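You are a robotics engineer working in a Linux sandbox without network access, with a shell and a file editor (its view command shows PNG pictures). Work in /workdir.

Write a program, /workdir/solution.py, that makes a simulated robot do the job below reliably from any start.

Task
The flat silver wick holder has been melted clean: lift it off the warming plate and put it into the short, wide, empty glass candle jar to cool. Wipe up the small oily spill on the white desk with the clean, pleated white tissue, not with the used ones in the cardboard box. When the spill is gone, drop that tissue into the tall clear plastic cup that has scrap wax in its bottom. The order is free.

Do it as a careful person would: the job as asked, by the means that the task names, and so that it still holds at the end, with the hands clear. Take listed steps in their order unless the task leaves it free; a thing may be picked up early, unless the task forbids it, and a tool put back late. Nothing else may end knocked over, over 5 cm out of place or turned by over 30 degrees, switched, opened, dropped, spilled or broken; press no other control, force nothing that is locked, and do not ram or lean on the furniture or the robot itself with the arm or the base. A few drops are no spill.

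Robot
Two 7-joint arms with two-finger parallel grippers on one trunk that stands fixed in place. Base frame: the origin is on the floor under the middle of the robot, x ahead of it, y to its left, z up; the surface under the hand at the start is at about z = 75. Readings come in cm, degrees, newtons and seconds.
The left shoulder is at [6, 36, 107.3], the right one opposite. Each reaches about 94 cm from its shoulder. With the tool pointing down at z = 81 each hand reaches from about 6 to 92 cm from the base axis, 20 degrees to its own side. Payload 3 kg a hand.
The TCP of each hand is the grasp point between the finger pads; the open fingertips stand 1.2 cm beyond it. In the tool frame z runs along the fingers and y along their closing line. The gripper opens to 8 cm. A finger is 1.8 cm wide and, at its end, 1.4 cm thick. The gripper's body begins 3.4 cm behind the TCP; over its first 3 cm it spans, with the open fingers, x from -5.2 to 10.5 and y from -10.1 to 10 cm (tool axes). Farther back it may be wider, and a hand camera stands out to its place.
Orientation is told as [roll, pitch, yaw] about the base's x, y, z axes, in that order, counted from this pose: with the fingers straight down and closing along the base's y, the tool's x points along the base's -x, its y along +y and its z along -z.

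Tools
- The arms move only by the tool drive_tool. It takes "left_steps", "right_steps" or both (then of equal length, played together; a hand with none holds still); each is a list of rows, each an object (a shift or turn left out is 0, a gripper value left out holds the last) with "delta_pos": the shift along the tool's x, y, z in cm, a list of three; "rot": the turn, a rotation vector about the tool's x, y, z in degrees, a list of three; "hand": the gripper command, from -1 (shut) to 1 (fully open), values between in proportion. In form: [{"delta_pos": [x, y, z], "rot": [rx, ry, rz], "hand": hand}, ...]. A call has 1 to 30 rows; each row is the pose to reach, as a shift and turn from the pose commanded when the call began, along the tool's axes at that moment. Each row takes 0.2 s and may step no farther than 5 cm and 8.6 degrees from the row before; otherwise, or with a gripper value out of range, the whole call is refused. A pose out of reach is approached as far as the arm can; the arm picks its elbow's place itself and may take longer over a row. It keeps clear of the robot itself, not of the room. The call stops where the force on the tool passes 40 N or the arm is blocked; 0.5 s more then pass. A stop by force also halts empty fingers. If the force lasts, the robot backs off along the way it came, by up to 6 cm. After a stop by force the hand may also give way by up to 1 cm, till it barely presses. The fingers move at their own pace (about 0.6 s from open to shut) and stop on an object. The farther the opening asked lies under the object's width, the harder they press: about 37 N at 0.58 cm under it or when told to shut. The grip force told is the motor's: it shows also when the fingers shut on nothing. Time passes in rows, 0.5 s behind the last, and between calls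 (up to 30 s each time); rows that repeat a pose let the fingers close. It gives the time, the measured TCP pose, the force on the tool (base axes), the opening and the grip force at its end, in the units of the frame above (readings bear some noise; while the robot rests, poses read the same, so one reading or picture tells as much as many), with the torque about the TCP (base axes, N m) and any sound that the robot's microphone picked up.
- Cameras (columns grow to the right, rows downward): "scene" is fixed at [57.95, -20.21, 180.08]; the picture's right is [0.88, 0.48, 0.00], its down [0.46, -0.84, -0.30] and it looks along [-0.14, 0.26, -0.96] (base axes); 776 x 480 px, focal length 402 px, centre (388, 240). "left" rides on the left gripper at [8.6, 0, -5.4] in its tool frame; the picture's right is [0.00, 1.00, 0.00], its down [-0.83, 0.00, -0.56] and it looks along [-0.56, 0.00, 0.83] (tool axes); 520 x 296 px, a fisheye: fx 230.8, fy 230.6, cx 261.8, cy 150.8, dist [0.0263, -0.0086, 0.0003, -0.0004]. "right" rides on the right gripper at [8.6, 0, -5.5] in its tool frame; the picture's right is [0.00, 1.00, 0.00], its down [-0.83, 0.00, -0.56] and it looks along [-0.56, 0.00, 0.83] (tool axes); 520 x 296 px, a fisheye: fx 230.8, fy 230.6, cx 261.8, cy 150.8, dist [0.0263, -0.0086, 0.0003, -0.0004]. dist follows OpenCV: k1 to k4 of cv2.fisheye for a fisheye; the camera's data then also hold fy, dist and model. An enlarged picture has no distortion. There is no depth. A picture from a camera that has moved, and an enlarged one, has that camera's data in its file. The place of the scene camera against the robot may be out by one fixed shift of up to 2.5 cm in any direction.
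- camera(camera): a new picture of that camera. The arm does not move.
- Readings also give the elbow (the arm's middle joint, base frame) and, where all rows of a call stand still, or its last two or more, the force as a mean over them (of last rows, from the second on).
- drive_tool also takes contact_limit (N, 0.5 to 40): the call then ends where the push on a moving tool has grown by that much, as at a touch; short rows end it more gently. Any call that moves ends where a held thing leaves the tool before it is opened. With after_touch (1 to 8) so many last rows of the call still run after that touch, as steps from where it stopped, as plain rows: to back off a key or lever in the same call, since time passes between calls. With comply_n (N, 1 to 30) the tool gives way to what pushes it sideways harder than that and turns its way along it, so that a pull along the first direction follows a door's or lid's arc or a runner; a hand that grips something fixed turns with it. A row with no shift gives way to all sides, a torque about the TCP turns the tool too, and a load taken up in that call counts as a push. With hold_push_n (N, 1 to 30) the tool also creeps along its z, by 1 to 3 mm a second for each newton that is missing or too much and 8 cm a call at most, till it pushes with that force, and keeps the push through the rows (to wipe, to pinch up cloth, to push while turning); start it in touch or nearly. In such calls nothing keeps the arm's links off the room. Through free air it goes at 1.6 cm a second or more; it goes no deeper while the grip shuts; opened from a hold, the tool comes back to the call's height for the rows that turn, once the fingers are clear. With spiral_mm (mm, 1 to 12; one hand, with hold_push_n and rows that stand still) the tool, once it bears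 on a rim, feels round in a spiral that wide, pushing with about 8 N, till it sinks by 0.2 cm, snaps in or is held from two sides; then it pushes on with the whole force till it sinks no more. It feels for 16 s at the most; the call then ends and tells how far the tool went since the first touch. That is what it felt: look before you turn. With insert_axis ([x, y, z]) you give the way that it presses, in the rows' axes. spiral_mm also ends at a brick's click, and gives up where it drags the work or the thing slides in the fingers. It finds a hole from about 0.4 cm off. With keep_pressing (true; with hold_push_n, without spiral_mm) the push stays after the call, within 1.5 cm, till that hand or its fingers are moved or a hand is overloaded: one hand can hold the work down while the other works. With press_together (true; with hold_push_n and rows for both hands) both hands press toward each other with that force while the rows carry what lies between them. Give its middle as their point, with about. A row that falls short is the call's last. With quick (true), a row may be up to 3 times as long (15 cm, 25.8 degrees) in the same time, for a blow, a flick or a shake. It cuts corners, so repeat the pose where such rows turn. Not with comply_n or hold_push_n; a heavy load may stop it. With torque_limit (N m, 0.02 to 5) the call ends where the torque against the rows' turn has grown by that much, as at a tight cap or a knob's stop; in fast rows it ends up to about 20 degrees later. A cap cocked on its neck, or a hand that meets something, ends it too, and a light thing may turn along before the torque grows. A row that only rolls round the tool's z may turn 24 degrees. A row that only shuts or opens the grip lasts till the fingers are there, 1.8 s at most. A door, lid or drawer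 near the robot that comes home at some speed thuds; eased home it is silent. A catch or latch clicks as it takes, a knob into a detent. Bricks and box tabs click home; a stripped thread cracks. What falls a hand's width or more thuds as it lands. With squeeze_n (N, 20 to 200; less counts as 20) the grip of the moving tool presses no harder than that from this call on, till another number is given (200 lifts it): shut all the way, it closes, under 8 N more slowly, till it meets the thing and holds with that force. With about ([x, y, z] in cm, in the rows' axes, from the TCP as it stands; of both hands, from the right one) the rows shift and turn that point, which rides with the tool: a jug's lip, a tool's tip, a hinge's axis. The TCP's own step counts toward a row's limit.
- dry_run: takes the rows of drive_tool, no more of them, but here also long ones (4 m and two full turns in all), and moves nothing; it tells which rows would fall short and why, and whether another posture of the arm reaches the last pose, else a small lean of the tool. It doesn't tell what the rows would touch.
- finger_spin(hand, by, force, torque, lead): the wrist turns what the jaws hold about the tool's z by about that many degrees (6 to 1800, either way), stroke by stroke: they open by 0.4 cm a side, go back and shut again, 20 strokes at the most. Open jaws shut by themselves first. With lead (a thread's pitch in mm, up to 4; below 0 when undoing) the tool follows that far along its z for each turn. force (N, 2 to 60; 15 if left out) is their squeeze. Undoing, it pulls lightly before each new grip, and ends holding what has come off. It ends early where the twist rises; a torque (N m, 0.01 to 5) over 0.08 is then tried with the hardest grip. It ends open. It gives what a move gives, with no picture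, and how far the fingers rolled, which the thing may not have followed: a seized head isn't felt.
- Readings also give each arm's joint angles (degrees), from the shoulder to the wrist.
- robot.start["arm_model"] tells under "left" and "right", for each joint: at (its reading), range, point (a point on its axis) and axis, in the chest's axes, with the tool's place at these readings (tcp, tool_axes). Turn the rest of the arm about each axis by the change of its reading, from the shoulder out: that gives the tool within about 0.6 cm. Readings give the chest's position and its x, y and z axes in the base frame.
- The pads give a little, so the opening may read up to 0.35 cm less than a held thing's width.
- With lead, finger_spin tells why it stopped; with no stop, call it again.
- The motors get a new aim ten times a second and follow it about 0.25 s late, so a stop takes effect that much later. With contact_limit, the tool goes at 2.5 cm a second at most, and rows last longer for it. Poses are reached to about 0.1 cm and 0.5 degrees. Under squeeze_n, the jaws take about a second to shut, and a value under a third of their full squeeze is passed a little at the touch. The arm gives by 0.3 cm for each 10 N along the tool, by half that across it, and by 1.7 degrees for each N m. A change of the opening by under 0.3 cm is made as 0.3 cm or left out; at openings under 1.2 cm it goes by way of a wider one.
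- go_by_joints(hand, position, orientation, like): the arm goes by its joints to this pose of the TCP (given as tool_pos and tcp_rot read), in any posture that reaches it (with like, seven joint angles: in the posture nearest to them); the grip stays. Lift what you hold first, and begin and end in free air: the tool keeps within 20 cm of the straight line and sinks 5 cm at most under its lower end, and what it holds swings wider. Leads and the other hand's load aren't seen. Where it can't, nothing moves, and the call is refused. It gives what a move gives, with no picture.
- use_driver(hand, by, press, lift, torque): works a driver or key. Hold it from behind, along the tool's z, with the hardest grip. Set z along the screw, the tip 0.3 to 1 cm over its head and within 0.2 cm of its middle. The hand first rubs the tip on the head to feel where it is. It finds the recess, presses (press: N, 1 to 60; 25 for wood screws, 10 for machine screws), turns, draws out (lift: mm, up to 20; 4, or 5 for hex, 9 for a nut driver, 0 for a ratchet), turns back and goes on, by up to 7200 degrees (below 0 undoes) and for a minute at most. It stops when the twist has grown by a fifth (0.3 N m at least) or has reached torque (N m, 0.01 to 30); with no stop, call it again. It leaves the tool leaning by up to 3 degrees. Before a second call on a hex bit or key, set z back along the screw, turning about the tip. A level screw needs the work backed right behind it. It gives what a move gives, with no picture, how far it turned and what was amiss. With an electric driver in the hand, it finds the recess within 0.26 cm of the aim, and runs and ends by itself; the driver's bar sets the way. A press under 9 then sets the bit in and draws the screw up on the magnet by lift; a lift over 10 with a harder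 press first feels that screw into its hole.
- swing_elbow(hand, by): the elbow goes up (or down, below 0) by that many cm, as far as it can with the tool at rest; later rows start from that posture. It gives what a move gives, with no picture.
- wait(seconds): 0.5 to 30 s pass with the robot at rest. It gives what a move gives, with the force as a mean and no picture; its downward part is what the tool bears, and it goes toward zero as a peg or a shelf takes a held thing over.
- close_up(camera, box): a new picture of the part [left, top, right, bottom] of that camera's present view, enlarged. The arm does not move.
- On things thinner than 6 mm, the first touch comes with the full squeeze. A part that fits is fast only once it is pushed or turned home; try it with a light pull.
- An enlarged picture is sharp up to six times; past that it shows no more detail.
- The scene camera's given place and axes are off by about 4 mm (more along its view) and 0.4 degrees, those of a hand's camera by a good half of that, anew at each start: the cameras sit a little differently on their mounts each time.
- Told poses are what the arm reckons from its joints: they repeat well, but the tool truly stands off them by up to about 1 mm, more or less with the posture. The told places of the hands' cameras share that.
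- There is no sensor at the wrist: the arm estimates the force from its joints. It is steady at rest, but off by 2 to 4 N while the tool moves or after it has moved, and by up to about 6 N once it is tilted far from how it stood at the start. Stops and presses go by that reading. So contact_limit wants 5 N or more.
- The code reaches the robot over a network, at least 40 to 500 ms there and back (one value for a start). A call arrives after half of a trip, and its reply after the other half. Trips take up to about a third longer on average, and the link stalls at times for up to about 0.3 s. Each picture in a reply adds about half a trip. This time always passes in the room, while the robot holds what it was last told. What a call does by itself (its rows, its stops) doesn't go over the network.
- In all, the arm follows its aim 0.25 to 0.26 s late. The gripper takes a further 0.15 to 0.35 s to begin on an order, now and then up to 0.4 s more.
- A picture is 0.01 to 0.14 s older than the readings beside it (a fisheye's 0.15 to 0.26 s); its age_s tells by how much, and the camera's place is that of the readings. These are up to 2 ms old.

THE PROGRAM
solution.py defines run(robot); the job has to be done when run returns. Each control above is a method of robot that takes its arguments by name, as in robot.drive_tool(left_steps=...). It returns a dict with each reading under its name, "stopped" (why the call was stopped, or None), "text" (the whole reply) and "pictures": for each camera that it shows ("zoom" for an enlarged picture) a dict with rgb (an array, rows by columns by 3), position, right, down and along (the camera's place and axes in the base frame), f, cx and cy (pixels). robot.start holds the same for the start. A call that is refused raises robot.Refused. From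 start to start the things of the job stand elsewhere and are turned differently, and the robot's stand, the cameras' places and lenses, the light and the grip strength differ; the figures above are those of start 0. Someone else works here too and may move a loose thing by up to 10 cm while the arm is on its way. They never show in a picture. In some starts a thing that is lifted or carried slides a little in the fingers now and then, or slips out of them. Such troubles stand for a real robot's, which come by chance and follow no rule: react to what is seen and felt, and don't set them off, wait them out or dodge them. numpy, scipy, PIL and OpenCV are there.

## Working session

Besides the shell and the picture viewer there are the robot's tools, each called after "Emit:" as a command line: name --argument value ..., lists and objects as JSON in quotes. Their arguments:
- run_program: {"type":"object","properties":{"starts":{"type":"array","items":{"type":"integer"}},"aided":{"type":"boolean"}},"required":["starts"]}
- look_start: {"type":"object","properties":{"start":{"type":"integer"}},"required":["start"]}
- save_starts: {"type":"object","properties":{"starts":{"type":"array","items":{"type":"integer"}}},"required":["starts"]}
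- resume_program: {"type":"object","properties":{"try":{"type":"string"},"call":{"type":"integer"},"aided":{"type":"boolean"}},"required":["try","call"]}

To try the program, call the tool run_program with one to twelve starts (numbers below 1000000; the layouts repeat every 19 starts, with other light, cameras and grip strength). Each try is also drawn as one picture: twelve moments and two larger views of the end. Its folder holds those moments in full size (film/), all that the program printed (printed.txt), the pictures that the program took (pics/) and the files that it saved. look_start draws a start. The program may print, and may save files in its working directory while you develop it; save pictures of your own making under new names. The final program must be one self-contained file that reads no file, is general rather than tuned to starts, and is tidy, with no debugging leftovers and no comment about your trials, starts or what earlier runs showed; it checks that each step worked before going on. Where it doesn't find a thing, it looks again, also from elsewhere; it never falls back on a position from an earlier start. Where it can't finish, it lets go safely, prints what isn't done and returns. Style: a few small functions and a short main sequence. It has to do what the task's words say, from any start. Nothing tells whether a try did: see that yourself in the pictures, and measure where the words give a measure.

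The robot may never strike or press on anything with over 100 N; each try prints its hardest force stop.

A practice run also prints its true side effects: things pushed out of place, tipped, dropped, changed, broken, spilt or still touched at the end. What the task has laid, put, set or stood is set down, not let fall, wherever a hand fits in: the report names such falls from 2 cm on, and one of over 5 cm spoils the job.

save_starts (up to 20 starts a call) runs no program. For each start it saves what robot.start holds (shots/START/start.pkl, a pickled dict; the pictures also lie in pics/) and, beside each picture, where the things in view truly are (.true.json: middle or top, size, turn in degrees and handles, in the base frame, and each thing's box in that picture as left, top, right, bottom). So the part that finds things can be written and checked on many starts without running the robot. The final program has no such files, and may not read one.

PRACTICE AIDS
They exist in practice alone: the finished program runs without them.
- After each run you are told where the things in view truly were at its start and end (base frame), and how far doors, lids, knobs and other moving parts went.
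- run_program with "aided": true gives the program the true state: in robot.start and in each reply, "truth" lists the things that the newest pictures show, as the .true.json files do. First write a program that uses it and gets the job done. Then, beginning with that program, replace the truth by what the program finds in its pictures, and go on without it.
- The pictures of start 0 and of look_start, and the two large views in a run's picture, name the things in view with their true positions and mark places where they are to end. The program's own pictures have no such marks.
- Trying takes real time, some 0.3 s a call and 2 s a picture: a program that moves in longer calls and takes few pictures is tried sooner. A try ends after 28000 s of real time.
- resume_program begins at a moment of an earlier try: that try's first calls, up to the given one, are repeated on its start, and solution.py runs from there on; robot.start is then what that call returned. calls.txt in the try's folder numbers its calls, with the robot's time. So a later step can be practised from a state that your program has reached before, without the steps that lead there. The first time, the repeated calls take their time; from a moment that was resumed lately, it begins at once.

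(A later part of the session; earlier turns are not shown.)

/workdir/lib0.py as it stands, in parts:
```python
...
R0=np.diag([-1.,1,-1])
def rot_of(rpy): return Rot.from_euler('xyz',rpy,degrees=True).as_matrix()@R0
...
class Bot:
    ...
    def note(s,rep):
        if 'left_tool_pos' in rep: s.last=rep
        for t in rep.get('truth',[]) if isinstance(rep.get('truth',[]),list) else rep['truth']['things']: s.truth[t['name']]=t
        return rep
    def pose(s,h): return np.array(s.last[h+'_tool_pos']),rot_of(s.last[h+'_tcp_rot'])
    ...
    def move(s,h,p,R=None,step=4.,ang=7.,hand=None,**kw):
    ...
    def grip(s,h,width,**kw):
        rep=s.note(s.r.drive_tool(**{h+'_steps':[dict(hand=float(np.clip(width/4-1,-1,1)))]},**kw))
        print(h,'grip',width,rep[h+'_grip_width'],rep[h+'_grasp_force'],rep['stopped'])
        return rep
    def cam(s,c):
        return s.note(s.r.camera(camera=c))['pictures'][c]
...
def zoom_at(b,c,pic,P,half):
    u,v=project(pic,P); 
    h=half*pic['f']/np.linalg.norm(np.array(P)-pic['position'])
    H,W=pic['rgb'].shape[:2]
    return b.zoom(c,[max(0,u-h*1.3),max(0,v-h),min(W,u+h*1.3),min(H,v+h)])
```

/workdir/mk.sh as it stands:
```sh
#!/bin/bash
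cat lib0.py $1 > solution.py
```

Emit:
run_program --starts '[0]' --aided true

```text
start 0: the program ran to its end; ended at 31 s after 24 calls; force stops 0; side effects: none; picture: runs/002_start0/film.png
truly, at the start (base frame, cm): waxy wick holder middle [68.7, 14.8, 86.5], turned -86.0 degrees; empty candle jar middle [37.4, 27.8, 79.4], turned 67.0 degrees; tissue middle [63.9, -12.7, 75.5], its own corners [[56.7, -11.7, 75.0], [62.5, -19.8, 75.2], [71.1, -13.8, 75.4], [65.1, -5.5, 75.0]], 85% lying open; plastic cup middle [63.8, -26.2, 82.5], turned -7.0 degrees; warming plate dial middle [60.2, 17.5, 79.5], turned to 0.0 degrees (shut 0.0, open 210.0); warming plate middle [69.1, 20.1, 80.6], turned -82.0 degrees; warming plate switch middle [71.8, 5.6, 80.6], turned to -0.0 degrees (shut 0.0, open 24.0); front box flap middle [92.1, 3.1, 97.4], turned to 181.1 degrees (shut 0.0, open 200.0); used tissue middle [97.8, 2.9, 95.9], its own corners [[95.9, 3.3, 98.5], [96.5, 1.3, 97.9], [101.2, -0.5, 94.3], [97.9, 7.5, 95.4]], 90% lying open
truly, at the end (base frame, cm): waxy wick holder middle [68.7, 14.8, 86.5], turned -86.0 degrees; empty candle jar middle [37.4, 27.8, 79.4], turned 67.0 degrees; tissue middle [63.9, -12.7, 75.5], its own corners [[56.7, -11.7, 75.0], [62.5, -19.8, 75.2], [71.1, -13.8, 75.4], [65.1, -5.5, 75.0]], 85% lying open; plastic cup middle [63.8, -26.2, 82.5], turned -7.0 degrees; warming plate switch middle [71.8, 5.6, 80.6], turned to -0.0 degrees (shut 0.0, open 24.0); warming plate dial middle [60.2, 17.5, 79.5], turned to 0.0 degrees (shut 0.0, open 210.0); front box flap middle [92.1, 3.1, 97.4], turned to 181.1 degrees (shut 0.0, open 200.0); warming plate middle [69.1, 20.1, 80.6], turned -82.0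 degrees; used tissue middle [97.8, 2.9, 95.9], its own corners [[95.9, 3.3, 98.5], [96.5, 1.3, 97.9], [101.2, -0.5, 94.3], [97.9, 7.5, 95.4]], 90% lying open; soft wad of shredded paper middle [101.3, -2.1, 89.8]; pressed bale of shredded paper middle [100.7, 8.8, 90.4], turned -88.0 degrees; right box flap middle [105.5, -10.8, 100.2], turned to 136.1 degrees (shut 0.0, open 200.0); cardboard box middle [105.0, 3.6, 86.0], turned -88.0 degrees; used tissue middle [105.3, 7.9, 95.1], its own corners [[100.4, 9.9, 95.0], [99.8, 3.0, 93.8], [113.0, 5.8, 95.0], [110.1, 14.8, 95.2]], 100% lying open
truly, parts that move: warming plate dial turns from 0 (shut) to 210 (open) degrees: 0 at the start, 0 to 0 on the way, 0 at the end; warming plate switch turns from 0 (shut) to 24 (open) degrees: -0 at the start, -0 to -0 on the way, -0 at the end; front box flap turns from 0 (shut) to 200 (open) degrees: 181.1 at the start, 181.1 to 181.1 on the way, 181.1 at the end; left box flap turns from 0 (shut) to 200 (open) degrees: 158.1 at the start, 158.1 to 158.1 on the way, 158.1 at the end; tare key slides from 0 (shut) to 2 (open) mm: -0 at the start, -0 to -0 on the way, -0 at the end; heat gun switch turns from 0 (shut) to 24 (open) degrees: -0 at the start, -0 to -0 on the way, -0 at the end; right box flap turns from 0 (shut) to 200 (open) degrees: 136.1 at the start, 136.1 to 136.1 on the way, 136.1 at the end
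'left_elbow', 'right_tool_pos', 'right_tcp_rot', 'right_wrist_force', 'right_ft_torque', 'right_grip_width', 'right_grasp_force', 'right_joint angles', 'right_elbow', "left joints allow a turn about the tool's z of", 'chest position', 'chest axes', 'truth', 'pictures'])
right to [ 35 -55 120] at [ 35.   -55.01 120.02] [0.3, -0.1, 0.0] F [-0.4, 0.9, -1.7] w 8.01 t 5.7 None []
waxy wick holder {'position': array([ 57.95, -20.21, 180.08]), 'right': array([0.876 , 0.4824, 0.    ]), 'down': array([ 0.4607, -0.8366, -0.2963]), 'along': array([-0.1429,  0.2595, -0.9551]), 'f': 2680.5, 'cx': -338.7, 'cy': 146.7, 'age_s': 0.106, 'rgb': (480, 776, 3)}
empty candle jar {'position': array([ 57.95, -20.21, 180.08]), 'right': array([0.876 , 0.4824, 0.    ]), 'down': array([ 0.4607, -0.8366, -0.2963]), 'along': array([-0.1429,  0.2595, -0.9551]), 'f': 3015.5, 'cx': 249.2, 'cy': 772.5, 'age_s': 0.117, 'rgb': (480, 776, 3)}
plastic cup {'position': array([ 57.95, -20.21, 180.08]), 'right': array([0.876 , 0.4824, 0.    ]), 'down': array([ 0.4607, -0.8366, -0.2963]), 'along': array([-0.1429,  0.2595, -0.9551]), 'f': 2608.0, 'cx': 323.1, 'cy': -810.8, 'age_s': 0.108, 'rgb': (480, 776, 3)}
tissue {'position': array([ 57.95, -20.21, 180.08]), 'right': array([0.876 , 0.4824, 0.    ]), 'down': array([ 0.4607, -0.8366, -0.2963]), 'along': array([-0.1429,  0.2595, -0.9551]), 'f': 2797.0, 'cx': 144.5, 'cy': -521.7, 'age_s': 0.102, 'rgb': (480, 776, 3)}
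left to [68.7 14.8 96.5] at [68.67 14.75 96.58] [0.1, 0.1, 0.0] F [-0.4, 0.6, 0.0] w 8.01 t 12.6 None []
left to [62.7 14.8 91.5] at [62.72 14.83 91.44] [-0.1, -25.4, 0.0] F [1.0, 0.0, -0.1] w 8.01 t 15.2 None []
left to [ 68.7  14.8 101.5] at [ 68.73  14.86 101.48] [-0.1, 0.4, -0.1] F [-0.2, -0.5, -0.5] w 8.01 t 17.9 None []
left to [40.4 27.8 94.4] at [40.41 27.7  94.31] [-0.1, 0.2, 0.0] F [-0.6, -0.1, -1.0] w 8.01 t 20.5 None []
left to [ 35  55 120] at [ 34.82  54.91 120.07] [-0.1, -0.4, -0.1] F [-0.2, -0.5, -1.5] w 8.01 t 24.4 None []
right to [ 63.9 -12.7 105.5] at [ 63.92 -12.69 105.37] [-0.2, 0.2, -0.1] F [-3.1, -0.3, -2.5] w 8.01 t 28.0 None []
right to [63.9 -7.7 94.5] at [63.92 -7.72 94.55] [0.1, -0.1, 0.3] F [-1.5, 1.0, -1.2] w 8.01 t 29.9 None []
{'name': 'tissue', 'centre': [63.9, -12.7, 75.5], 'corners': [[71.1, -13.8, 75.4], [65.1, -5.5, 75.0], [56.7, -11.7, 75.0], [62.5, -19.8, 75.2]], 'top_z': 76.4, 'own_corners': [[56.7, -11.7, 75.0], [62.5, -19.8, 75.2], [71.1, -13.8, 75.4], [65.1, -5.5, 75.0]], 'lies_open': 0.85}
```

```bash
cd /workdir; head -c 3500 runs/002_start0/printed.txt | tail -c 2900; ls runs/002_start0/ runs/002_start0/pics; cat > mont.py <<'EOF'
import sys,cv2,numpy as np
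def mont(files,out,cols=2,w=776,h=480,label=True):
    ims=[]
    for f in files:
        im=cv2.imread(f) if isinstance(f,str) else f
        s=min(w/im.shape[1],h/im.shape[0]); im=cv2.resize(im,None,fx=s,fy=s,interpolation=cv2.INTER_AREA if s<1 else cv2.INTER_CUBIC)
        c=np.zeros((h,w,3),np.uint8); c[:im.shape[0],:im.shape[1]]=im[:h,:w] if im.ndim==3 else im[:h,:w,None]
        if isinstance(f,str) and label: cv2.putText(c,'/'.join(f.split('/')[-3:]).replace('/pics','').replace('.png',''),(4,14),0,.45,(0,0,255),1)
        ims.append(c)
    while len(ims)%cols: ims.append(np.zeros_like(ims[0]))
    cv2.imwrite(out,np.vstack([np.hstack(ims[i:i+cols]) for i in range(0,len(ims),cols)]))
if __name__=='__main__':
    cols=int(sys.argv[1]); w=int(sys.argv[2])
    mont(sys.argv[3:],'viz/m.png',cols,w,int(w*480/776))
EOF
python3 mont.py 2 776 $(ls runs/002_start0/pics/*.png | sed -n 4,9p)
```

```text
08, -27.39, 119.48]
right_tcp_rot: [0.1, 0.1, -0.1]
right_wrist_force: [-1.0, 0.8, -1.8]
right_ft_torque: [-0.06, -0.16, -0.08]
right_grip_width: 8.01
right_grasp_force: 0.0
right_joint angles: [5.6, -6.3, 3.5, 107.6, 0.5, 78.8, 9.2]
right_elbow: [10.59, -34.99, 139.61]
left joints allow a turn about the tool's z of: [240.0, -220.0]
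chest position: [0.03, -0.01, 107.29]
chest axes: [[1.0, 0.0001, -0.0001], [-0.0001, 1.0, 0.0001], [0.0001, -0.0001, 1.0]]
dict_keys(['stopped', 'text', 'time', 'left_tool_pos', 'left_tcp_rot', 'left_wrist_force', 'left_ft_torque', 'left_grip_width', 'left_grasp_force', 'left_joint angles', 'left_elbow', 'right_tool_pos', 'right_tcp_rot', 'right_wrist_force', 'right_ft_torque', 'right_grip_width', 'right_grasp_force', 'right_joint angles', 'right_elbow', "left joints allow a turn about the tool's z of", 'chest position', 'chest axes', 'truth', 'pictures'])
right to [ 35 -55 120] at [ 35.   -55.01 120.02] [0.3, -0.1, 0.0] F [-0.4, 0.9, -1.7] w 8.01 t 5.7 None []
waxy wick holder {'position': array([ 57.95, -20.21, 180.08]), 'right': array([0.876 , 0.4824, 0.    ]), 'down': array([ 0.4607, -0.8366, -0.2963]), 'along': array([-0.1429,  0.2595, -0.9551]), 'f': 2680.5, 'cx': -338.7, 'cy': 146.7, 'age_s': 0.106, 'rgb': (480, 776, 3)}
empty candle jar {'position': array([ 57.95, -20.21, 180.08]), 'right': array([0.876 , 0.4824, 0.    ]), 'down': array([ 0.4607, -0.8366, -0.2963]), 'along': array([-0.1429,  0.2595, -0.9551]), 'f': 3015.5, 'cx': 249.2, 'cy': 772.5, 'age_s': 0.117, 'rgb': (480, 776, 3)}
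plastic cup {'position': array([ 57.95, -20.21, 180.08]), 'right': array([0.876 , 0.4824, 0.    ]), 'down': array([ 0.4607, -0.8366, -0.2963]), 'along': array([-0.1429,  0.2595, -0.9551]), 'f': 2608.0, 'cx': 323.1, 'cy': -810.8, 'age_s': 0.108, 'rgb': (480, 776, 3)}
tissue {'position': array([ 57.95, -20.21, 180.08]), 'right': array([0.876 , 0.4824, 0.    ]), 'down': array([ 0.4607, -0.8366, -0.2963]), 'along': array([-0.1429,  0.2595, -0.9551]), 'f': 2797.0, 'cx': 144.5, 'cy': -521.7, 'age_s': 0.102, 'rgb': (480, 776, 3)}
left to [68.7 14.8 96.5] at [68.67 14.75 96.58] [0.1, 0.1, 0.0] F [-0.4, 0.6, 0.0] w 8.01 t 12.6 None []
left to [62.7 14.8 91.5] at [62.72 14.83 91.44] [-0.1, -25.4, 0.0] F [1.0, 0.0, -0.1] w 8.01 t 15.2 None []
left to [ 68.7  14.8 101.5] at [ 68.73  14.86 101.48] [-0.1, 0.4, -0.1] F [-0.2, -0.5, -0.5] w 8.01 t 17.9 None []
left to [40.4 27.8 94.4] at [40.41 27.7  94.31] [-0.1, 0.2, 0.0] F [-0.6, -0.1, -1.0] w 8.01 t 20.5 None []
left to [ 35  55 120] at [ 34.82  54.91 120.07] [-0.1, -0.4, -0.1] F [-0.2, -0.5, -1.5] w 8.01 t 24.4 None []
right to [ 63.9 -12.7 105.5] at [ 63.92 -12.69 105.37] [-0.2, 0.2, -0.1] F [-3.1, -0.3, -2.5] w 8.01 t 28.0 None []
right to [63.9 -7.7 94.5] at [63.92 -7.72 94.55] [0.1, -0.1, 0.3] F [-1.5, 1.0, -1.2] w 8.01 t 29.9 None []
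{'name': 'tissue', 'centre': [63.9, -12.7, 75.5], 'coruns/002_start0/:
calls.txt
film
film.png
pics
printed.txt
solution.py

runs/002_start0/pics:
000_left.json
000_left.png
000_right.json
000_right.png
000_scene.json
000_scene.png
004_scene.json
004_scene.png
005_zoom.json
005_zoom.png
006_zoom.json
006_zoom.png
007_zoom.json
007_zoom.png
008_zoom.json
008_zoom.png
009_zoom.json
009_zoom.png
012_left.json
012_left.png
013_zoom.json
013_zoom.png
015_left.json
015_left.png
016_zoom.json
016_zoom.png
020_left.json
020_left.png
021_zoom.json
021_zoom.png
025_right.json
025_right.png
028_right.json
028_right.png
029_zoom.json
029_zoom.png
```

View /workdir/viz/m.png

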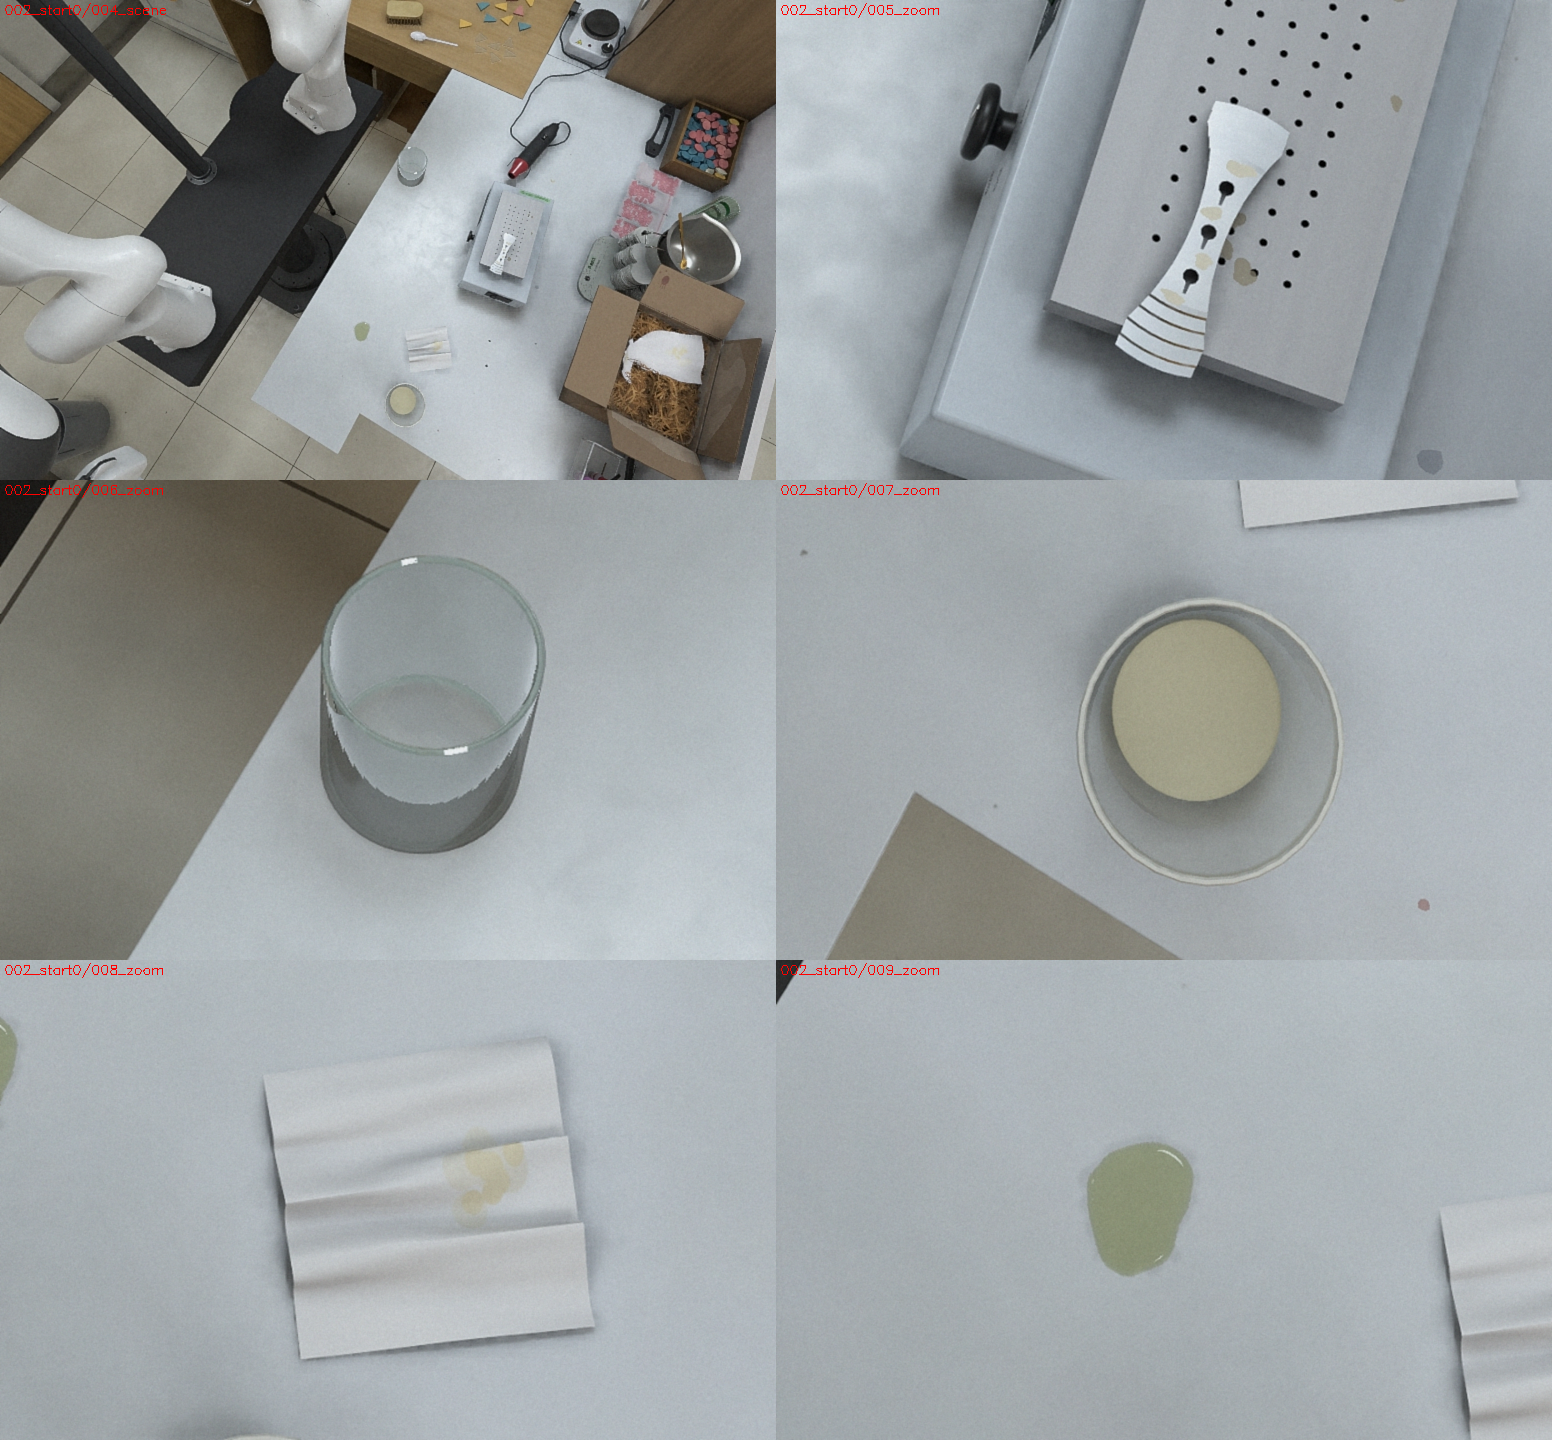

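```bash
cd /workdir; python3 mont.py 3 520 $(ls runs/002_start0/pics/*.png | sed -n 10,18p); cat runs/002_start0/pics/013_zoom.json; cat runs/002_start0/calls.txt | cut -c1-200 | head -8
```

```text
{"position": [60.04, 14.88, 101.98], "right": [0.0021, 1.0, 0.0001], "down": [0.8266, -0.0018, 0.5627], "along": [0.5627, -0.0012, -0.8266], "f": 426.5, "cx": 260.6, "cy": 307.3, "age_s": 0.232}1 3.1 s drive_tool
2 5.7 s drive_tool
3 6.1 s camera
4 6.6 s close_up
5 7.1 s close_up
6 7.6 s close_up
7 8.1 s close_up
8 8.6 s close_up
```

View /workdir/viz/m.png

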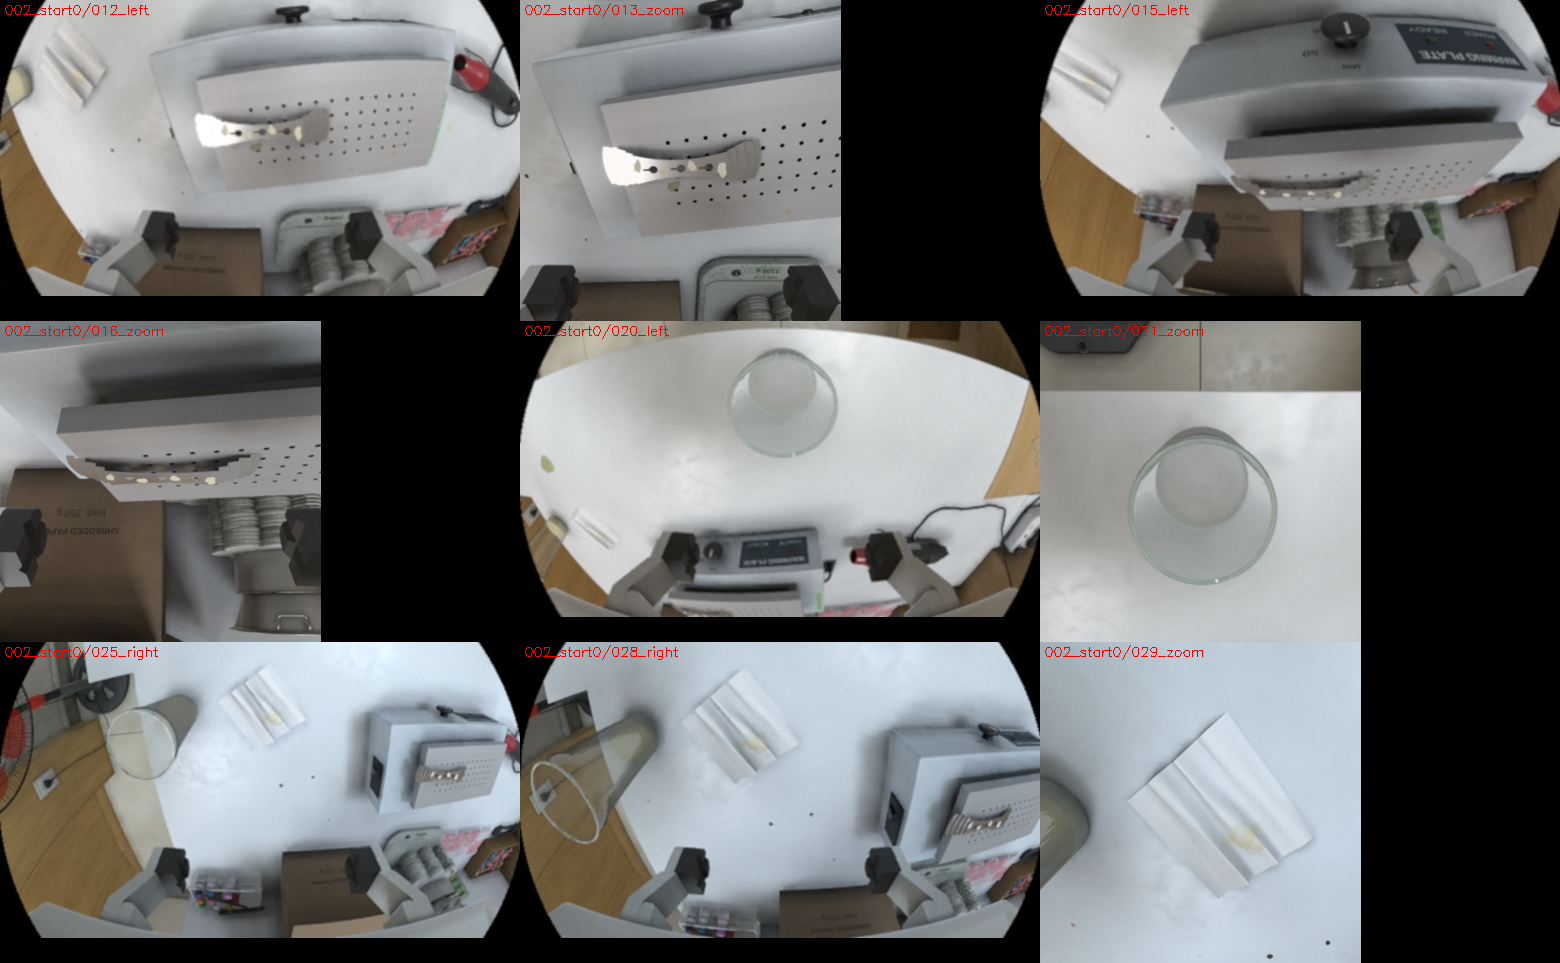

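```bash
cd /workdir; cat > e2.py <<'EOF'
def look_pose(C,P,updir):
    # tool pose such that camera is at C looking at P; picture 'down' near updir
    a=np.array(P,float)-C; a/=np.linalg.norm(a)
    d=np.array(updir,float); d-=a*(d@a); d/=np.linalg.norm(d)
    r=np.cross(d,a)
    M=np.array([[0,1,0],[-.827,0,-.5625],[-.5625,0,.827]]).T
    R=np.stack([r,d,a],1)@np.linalg.inv(M)
    R=Rot.from_matrix(R).as_matrix()
    return np.array(C)-R@np.array([8.6,0,-5.4]),R
def run(robot):
    b=Bot(robot)
    b.move('left',[35,55,120],R0)
    b.move('right',[35,-55,120],R0)
    sc=b.cam('scene'); T=dict(b.truth)
    hc=np.array(T['waxy wick holder']['centre'])
    for C in ([-2,0,16],[-20,0,3]):
        p,R=look_pose(hc+C,hc,[1,0,1])
        b.move('left',p+[0,0,5],R);b.move('left',p,R); pic=b.cam('left')
        for dy in (-3.2,0,3.2): zoom_at(b,'left',pic,hc+[0,dy,0],2)
    b.move('left',[45,25,112],rot_of([0,0,0]))
    p,R=look_pose(np.array([45,-15,115.]),[45,25,115],[0,0,1])
    b.move('right',p,R0)
    b.move('right',p,R)
    b.grip('left',2)
    pic=b.cam('right'); zoom_at(b,'right',pic,[43,25,119],12); zoom_at(b,'right',pic,[45,25,114],4)
    b.move('left',[45,25,112],rot_of([0,0,90]))
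    pic=b.cam('right'); zoom_at(b,'right',pic,[45,25,119],12); zoom_at(b,'right',pic,[45,25,114],4)
EOF
./mk.sh e2.py
```

```text
(no output)
```

Emit:
run_program --starts '[1]' --aided true

```text
start 1: the program ran to its end; ended at 43 s after 26 calls; force stops 0; side effects: none; picture: runs/003_start1/film.png
truly, at the start (base frame, cm): waxy wick holder middle [66.0, 19.7, 86.6], turned 90.0 degrees; empty candle jar middle [31.1, 23.9, 79.4], turned -26.0 degrees; tissue middle [58.9, -12.7, 75.5], its own corners [[51.7, -11.7, 75.0], [57.5, -19.8, 75.2], [66.1, -13.8, 75.4], [60.1, -5.5, 75.0]], 85% lying open; plastic cup middle [63.5, -26.1, 82.5], turned -79.0 degrees; warming plate middle [64.1, 20.1, 80.6], turned -82.0 degrees; warming plate dial middle [55.2, 17.5, 79.5], turned to 0.0 degrees (shut 0.0, open 210.0); front box flap middle [87.1, 3.1, 97.4], turned to 181.1 degrees (shut 0.0, open 200.0); left box flap middle [99.4, 19.0, 98.8], turned to 158.1 degrees (shut 0.0, open 200.0)
truly, at the end (base frame, cm): waxy wick holder middle [66.0, 19.7, 86.6], turned 90.0 degrees; empty candle jar middle [31.1, 23.9, 79.4], turned -26.0 degrees; tissue middle [58.9, -12.7, 75.5], its own corners [[51.7, -11.7, 75.0], [57.5, -19.8, 75.2], [66.1, -13.8, 75.4], [60.1, -5.5, 75.0]], 85% lying open; plastic cup middle [63.5, -26.1, 82.5], turned -79.0 degrees; warming plate dial middle [55.2, 17.5, 79.5], turned to 0.0 degrees (shut 0.0, open 210.0); warming plate middle [64.1, 20.1, 80.6], turned -82.0 degrees; warming plate switch middle [66.8, 5.6, 80.6], turned to -0.0 degrees (shut 0.0, open 24.0)
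truly, parts that move: warming plate dial turns from 0 (shut) to 210 (open) degrees: 0 at the start, 0 to 0 on the way, 0 at the end; front box flap turns from 0 (shut) to 200 (open) degrees: 181.1 at the start, 181.1 to 181.1 on the way, 181.1 at the end; left box flap turns from 0 (shut) to 200 (open) degrees: 158.1 at the start, 158.1 to 158.1 on the way, 158.1 at the end; tare key slides from 0 (shut) to 2 (open) mm: -0 at the start, -0 to -0 on the way, -0 at the end; heat gun switch turns from 0 (shut) to 24 (open) degrees: -0 at the start, -0 to -0 on the way, -0 at the end; warming plate switch turns from 0 (shut) to 24 (open) degrees: -0 at the start, -0 to -0 on the way, -0 at the end
left to [ 35  55 120] at [ 35.1   54.94 119.98] [0.0, 0.1, 0.0] F [-2.6, -0.2, 0.9] w 8.0 t 3.5 None []
right to [ 35 -55 120] at [ 34.97 -55.08 119.98] [0.2, -0.1, 0.1] F [-0.2, 1.8, -1.3] w 8.0 t 6.2 None []
left to [69.2 19.7 98.9] at [69.23 19.66 98.92] [0.3, 27.0, 0.2] F [-1.0, -2.1, 0.2] w 8.0 t 10.6 None []
left to [69.2 19.7 93.9] at [69.09 19.73 93.95] [-0.4, 27.0, 0.0] F [-1.1, -0.9, 0.1] w 8.0 t 12.6 None []
left to [55.8 19.7 97.2] at [55.79 19.83 97.32] [0.3, -47.4, -0.6] F [-1.7, 2.2, 1.9] w 8.0 t 20.0 None []
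left to [55.8 19.7 92.2] at [55.82 19.71 92.16] [0.2, -47.4, 0.0] F [-1.8, 2.3, 2.2] w 8.0 t 21.2 None []
left to [ 45  25 112] at [ 45.07  25.04 112.08] [-0.3, 0.3, 0.3] F [-0.5, 0.0, 0.3] w 8.0 t 25.9 None []
right to [ 45.   -5.7 119.1] at [ 45.    -5.7  119.05] [-0.2, 0.0, 0.0] F [-1.1, 0.4, 0.0] w 8.0 t 29.3 None []
right to [ 45.   -5.7 119.1] at [ 45.09  -5.69 119.13] [0.2, -56.0, 89.9] F [-0.2, -1.1, 0.5] w 8.0 t 33.4 None []
left grip 2 1.95 0.0 None
left to [ 45  25 112] at [ 45.04  24.98 112.  ] [0.1, -0.3, 89.8] F [-0.6, 1.5, 1.1] w 1.95 t 40.8 None []
```

```bash
cd /workdir; cat > m2.py <<'EOF'
import sys,glob
from mont import mont
cols=int(sys.argv[1]); w=int(sys.argv[2])
mont(sys.argv[3:],'viz/m.png',cols,w,w)
EOF
python3 m2.py 3 480 $(ls runs/003_start1/pics/*zoom.png)
```

```text
(no output)
```

View /workdir/viz/m.png

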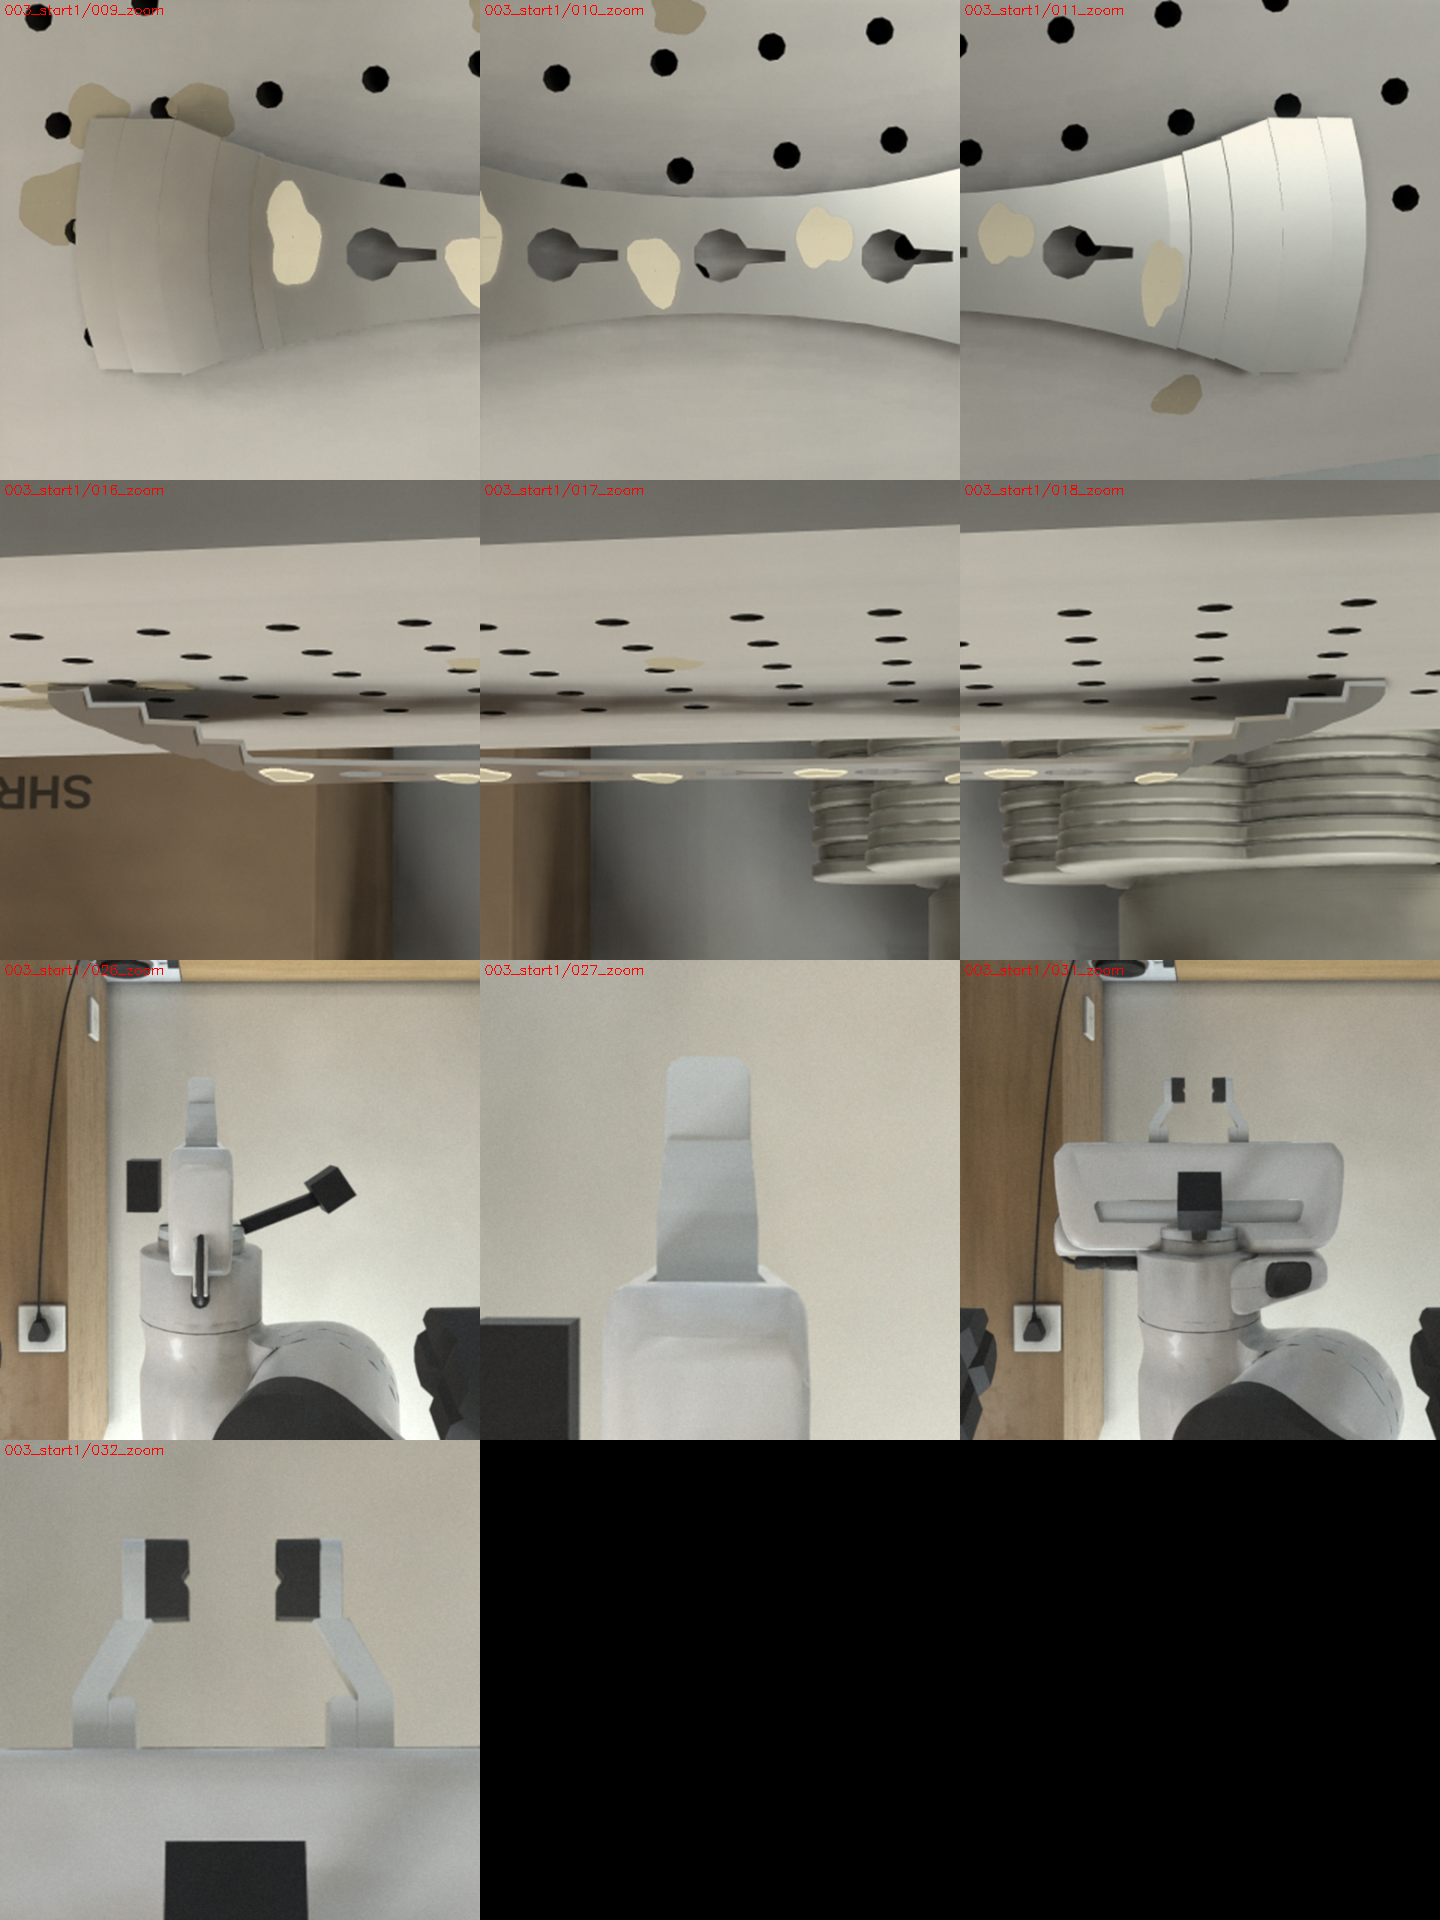

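```bash
cd /workdir; cat > kin.py <<'EOF'
import numpy as np,pickle
from scipy.spatial.transform import Rotation as Rot
from scipy.optimize import least_squares
R0=np.diag([-1.,1,-1])
S=pickle.load(open('shots/0/start.pkl','rb'))
def fk(m,q):
    R=np.eye(3); t=np.zeros(3); pts=[]
    for a,p,d in zip(np.array(m['axis']),np.array(m['point']),np.array(q)-m['at']):
        pts.append(R@p+t)
        Q=Rot.from_rotvec(a/np.linalg.norm(a)*d,degrees=True).as_matrix()
        t=t+R@(p-Q@p); R=R@Q
    c=np.array([0,0,107.3])
    return R@m['tcp']+t+c,R@np.array(m['tool_axes']).T,np.array(pts)+c
def ik(m,p,R,q0):
    lo,hi=np.array(m['range']).T; mid=(lo+hi)/2; half=(hi-lo)/2
    def f(q):
        P,Q,_=fk(m,q)
        return np.r_[P-p,Rot.from_matrix(Q.T@R).as_rotvec(degrees=True)*.5,.5*((q-mid)/half)**5,(q[2])*.002]
    r=least_squares(f,np.clip(q0,lo+1,hi-1),bounds=(lo,hi),max_nfev=60)
    return r.x,np.linalg.norm(r.fun[:6]),np.minimum(r.x-lo,hi-r.x)
def ori(yaw,pitch): return Rot.from_euler('xyz',[0,pitch,yaw],degrees=True).as_matrix()@R0
if __name__=='__main__':
    m=S['arm_model']['left']
    for p,pitch in [([71,15,88],35),([56,35,88],35),([50,5,77],35),([31,24,84],-35),([38,-5,84],-35),([41,40,84],-35),([50,0,84],-35)]:
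        o=''
        for yaw in range(-270,121,30):
            q0=np.array(m['at']); q0[6]+=yaw
            q,e,mg=ik(m,np.array(p),ori(yaw,pitch),q0)
            o+=f' {yaw}:'+('X' if e>.3 else f'{mg.min():.0f}/j{mg.argmin()+1}')
        print(p,pitch,o)
EOF
python3 kin.py
```

```text
[71, 15, 88] 35  -270:X -240:18/j7 -210:39/j6 -180:44/j6 -150:63/j6 -120:62/j2 -90:53/j2 -60:40/j2 -30:X 0:X 30:43/j2 60:55/j2 90:55/j7 120:41/j7
[56, 35, 88] 35  -270:X -240:3/j7 -210:17/j6 -180:9/j6 -150:33/j4 -120:34/j4 -90:43/j4 -60:54/j4 -30:63/j4 0:66/j4 30:62/j4 60:53/j4 90:42/j4 120:34/j4
[50, 5, 77] 35  -270:8/j7 -240:4/j6 -210:0/j6 -180:47/j4 -150:48/j4 -120:56/j4 -90:59/j2 -60:55/j2 -30:54/j2 0:57/j2 30:61/j2 60:53/j4 90:47/j4 120:40/j5
[31, 24, 84] -35  -270:17/j4 -240:17/j4 -210:20/j4 -180:18/j4 -150:14/j4 -120:7/j4 -90:1/j4 -60:4/j4 -30:0/j4 0:X 30:X 60:6/j4 90:14/j4 120:11/j7
[38, -5, 84] -35  -270:32/j7 -240:45/j7 -210:52/j7 -180:60/j7 -150:50/j4 -120:41/j4 -90:38/j4 -60:6/j6 -30:12/j6 0:32/j4 30:33/j1 60:26/j7 90:7/j7 120:X
[41, 40, 84] -35  -270:8/j7 -240:27/j7 -210:34/j4 -180:35/j4 -150:32/j4 -120:27/j4 -90:20/j4 -60:13/j4 -30:12/j4 0:X 30:4/j4 60:11/j4 90:16/j4 120:26/j4
[50, 0, 84] -35  -270:21/j7 -240:37/j7 -210:49/j7 -180:58/j7 -150:65/j4 -120:54/j4 -90:47/j4 -60:16/j6 -30:11/j6 0:28/j6 30:44/j2 60:30/j2 90:13/j7 120:X
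```

```bash
cd /workdir; cat >> lib0.py <<'EOF'
def ori(yaw,pitch): return rot_of([0,pitch,yaw])
class Arm:
    def __init__(s,b,h): s.b=b; s.h=h; s.yaw=0.; s.pitch=0.
    def pos(s): return s.b.pose(s.h)[0]
    def go(s,p,yaw=None,pitch=None,step=3.,ang=6.,width=None,**kw):
        b,h=s.b,s.h
        yaw=s.yaw if yaw is None else yaw; pitch=s.pitch if pitch is None else pitch
        a=np.r_[s.pos(),s.yaw,s.pitch]; e=np.r_[p,yaw,pitch]
        n=max(1,int(np.ceil(max(np.linalg.norm((e-a)[:3])/step,np.linalg.norm((e-a)[3:])/ang))))
        W=[a+(e-a)*k/n for k in range(1,n+1)]
        for i in range(0,n,25):
            p0,Rr=b.pose(h)
            rows=[dict(delta_pos=(Rr.T@(w[:3]-p0)).tolist(),rot=Rot.from_matrix(Rr.T@ori(w[3],w[4])).as_rotvec(degrees=True).tolist()) for w in W[i:i+25]]
            if width is not None:
                for r in rows: r['hand']=width/4-1
            rep=b.note(b.r.drive_tool(**{h+'_steps':rows},**kw))
            if rep['stopped']: break
        s.yaw,s.pitch=yaw,pitch
        print(h,'to',np.round(p,2),round(yaw),round(pitch),'at',s.pos(),rep[h+'_tcp_rot'],'F',rep[h+'_wrist_force'],'w',rep[h+'_grip_width'],'q',np.round(rep[h+'_joint angles']).astype(int),'t',rep['time'],rep['stopped'])
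        return rep
EOF
cat > e3.py <<'EOF'
def run(robot):
    b=Bot(robot); L=Arm(b,'left'); Rr=Arm(b,'right')
    Rr.go([35,-55,120])
    L.go([45,25,115]); b.cam('left'); b.cam('scene')
    T=dict(b.truth); h=T['waxy wick holder']; hc=np.array(h['centre']); jc=np.array(T['empty candle jar']['centre'])
    yaw=(h['yaw']+230)%180-230; A=35
    u=np.array([-np.cos(np.radians(yaw)),-np.sin(np.radians(yaw)),0])
    R=ori(yaw,A)
    corner=np.r_[hc[:2],86.2]-2.8*u
    tcp=corner-R@np.array([-0.9,0,1.2])
    print(robot.dry_run(left_steps=b.rows('left',tcp+[0,0,10],ori(yaw/2,A),n=2)))
    L.go(tcp+[0,0,12],yaw,A,width=5); b.cam('left')
    L.go(tcp+[0,0,1.2]); b.cam('left')
    L.go(tcp+[0,0,-1.],step=.1,contact_limit=6)
    L.go(np.r_[tcp[:2],L.pos()[2]+.1])
    b.grip('left',0,squeeze_n=30); b.cam('left')
    L.go(L.pos()+[0,0,4],step=1); b.cam('left'); print(b.truth['waxy wick holder'])
    p,R=b.pose('left'); print('holder in hand',R.T@(np.array(b.truth['waxy wick holder']['centre'])-p))
    far=R.T@(hc+5.25*u+[0,0,-.35]+[0,0,4]-p); print('far',far)
    L.go(L.pos()+[0,0,10])
    py=-100; R=ori(py,-35); uh=np.array([-np.cos(np.radians(py)),-np.sin(np.radians(py)),0])
    low=np.r_[jc[:2],76.]+2.0*uh
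    tcp=low-R@far
    L.go(np.r_[tcp[:2],100],py,-35,step=2,ang=5); b.cam('left'); print(b.truth['waxy wick holder']); b.cam('scene')
    L.go(tcp+[0,0,10]); b.cam('left')
    L.go(tcp+[0,0,1.5],step=.5,contact_limit=6); b.cam('left')
    L.go(tcp+[0,0,-1],step=.1,contact_limit=6); b.cam('left'); print(b.truth['waxy wick holder'])
    b.grip('left',3.4); b.cam('left'); print(b.truth['waxy wick holder'])
    L.go(L.pos()+[0,0,6]+uh*1.0,step=1); L.go(jc+[0,0,18]-4*uh,py,20); b.cam('left'); print(b.truth['waxy wick holder'])
EOF
./mk.sh e3.py
```

```text
(no output)
```

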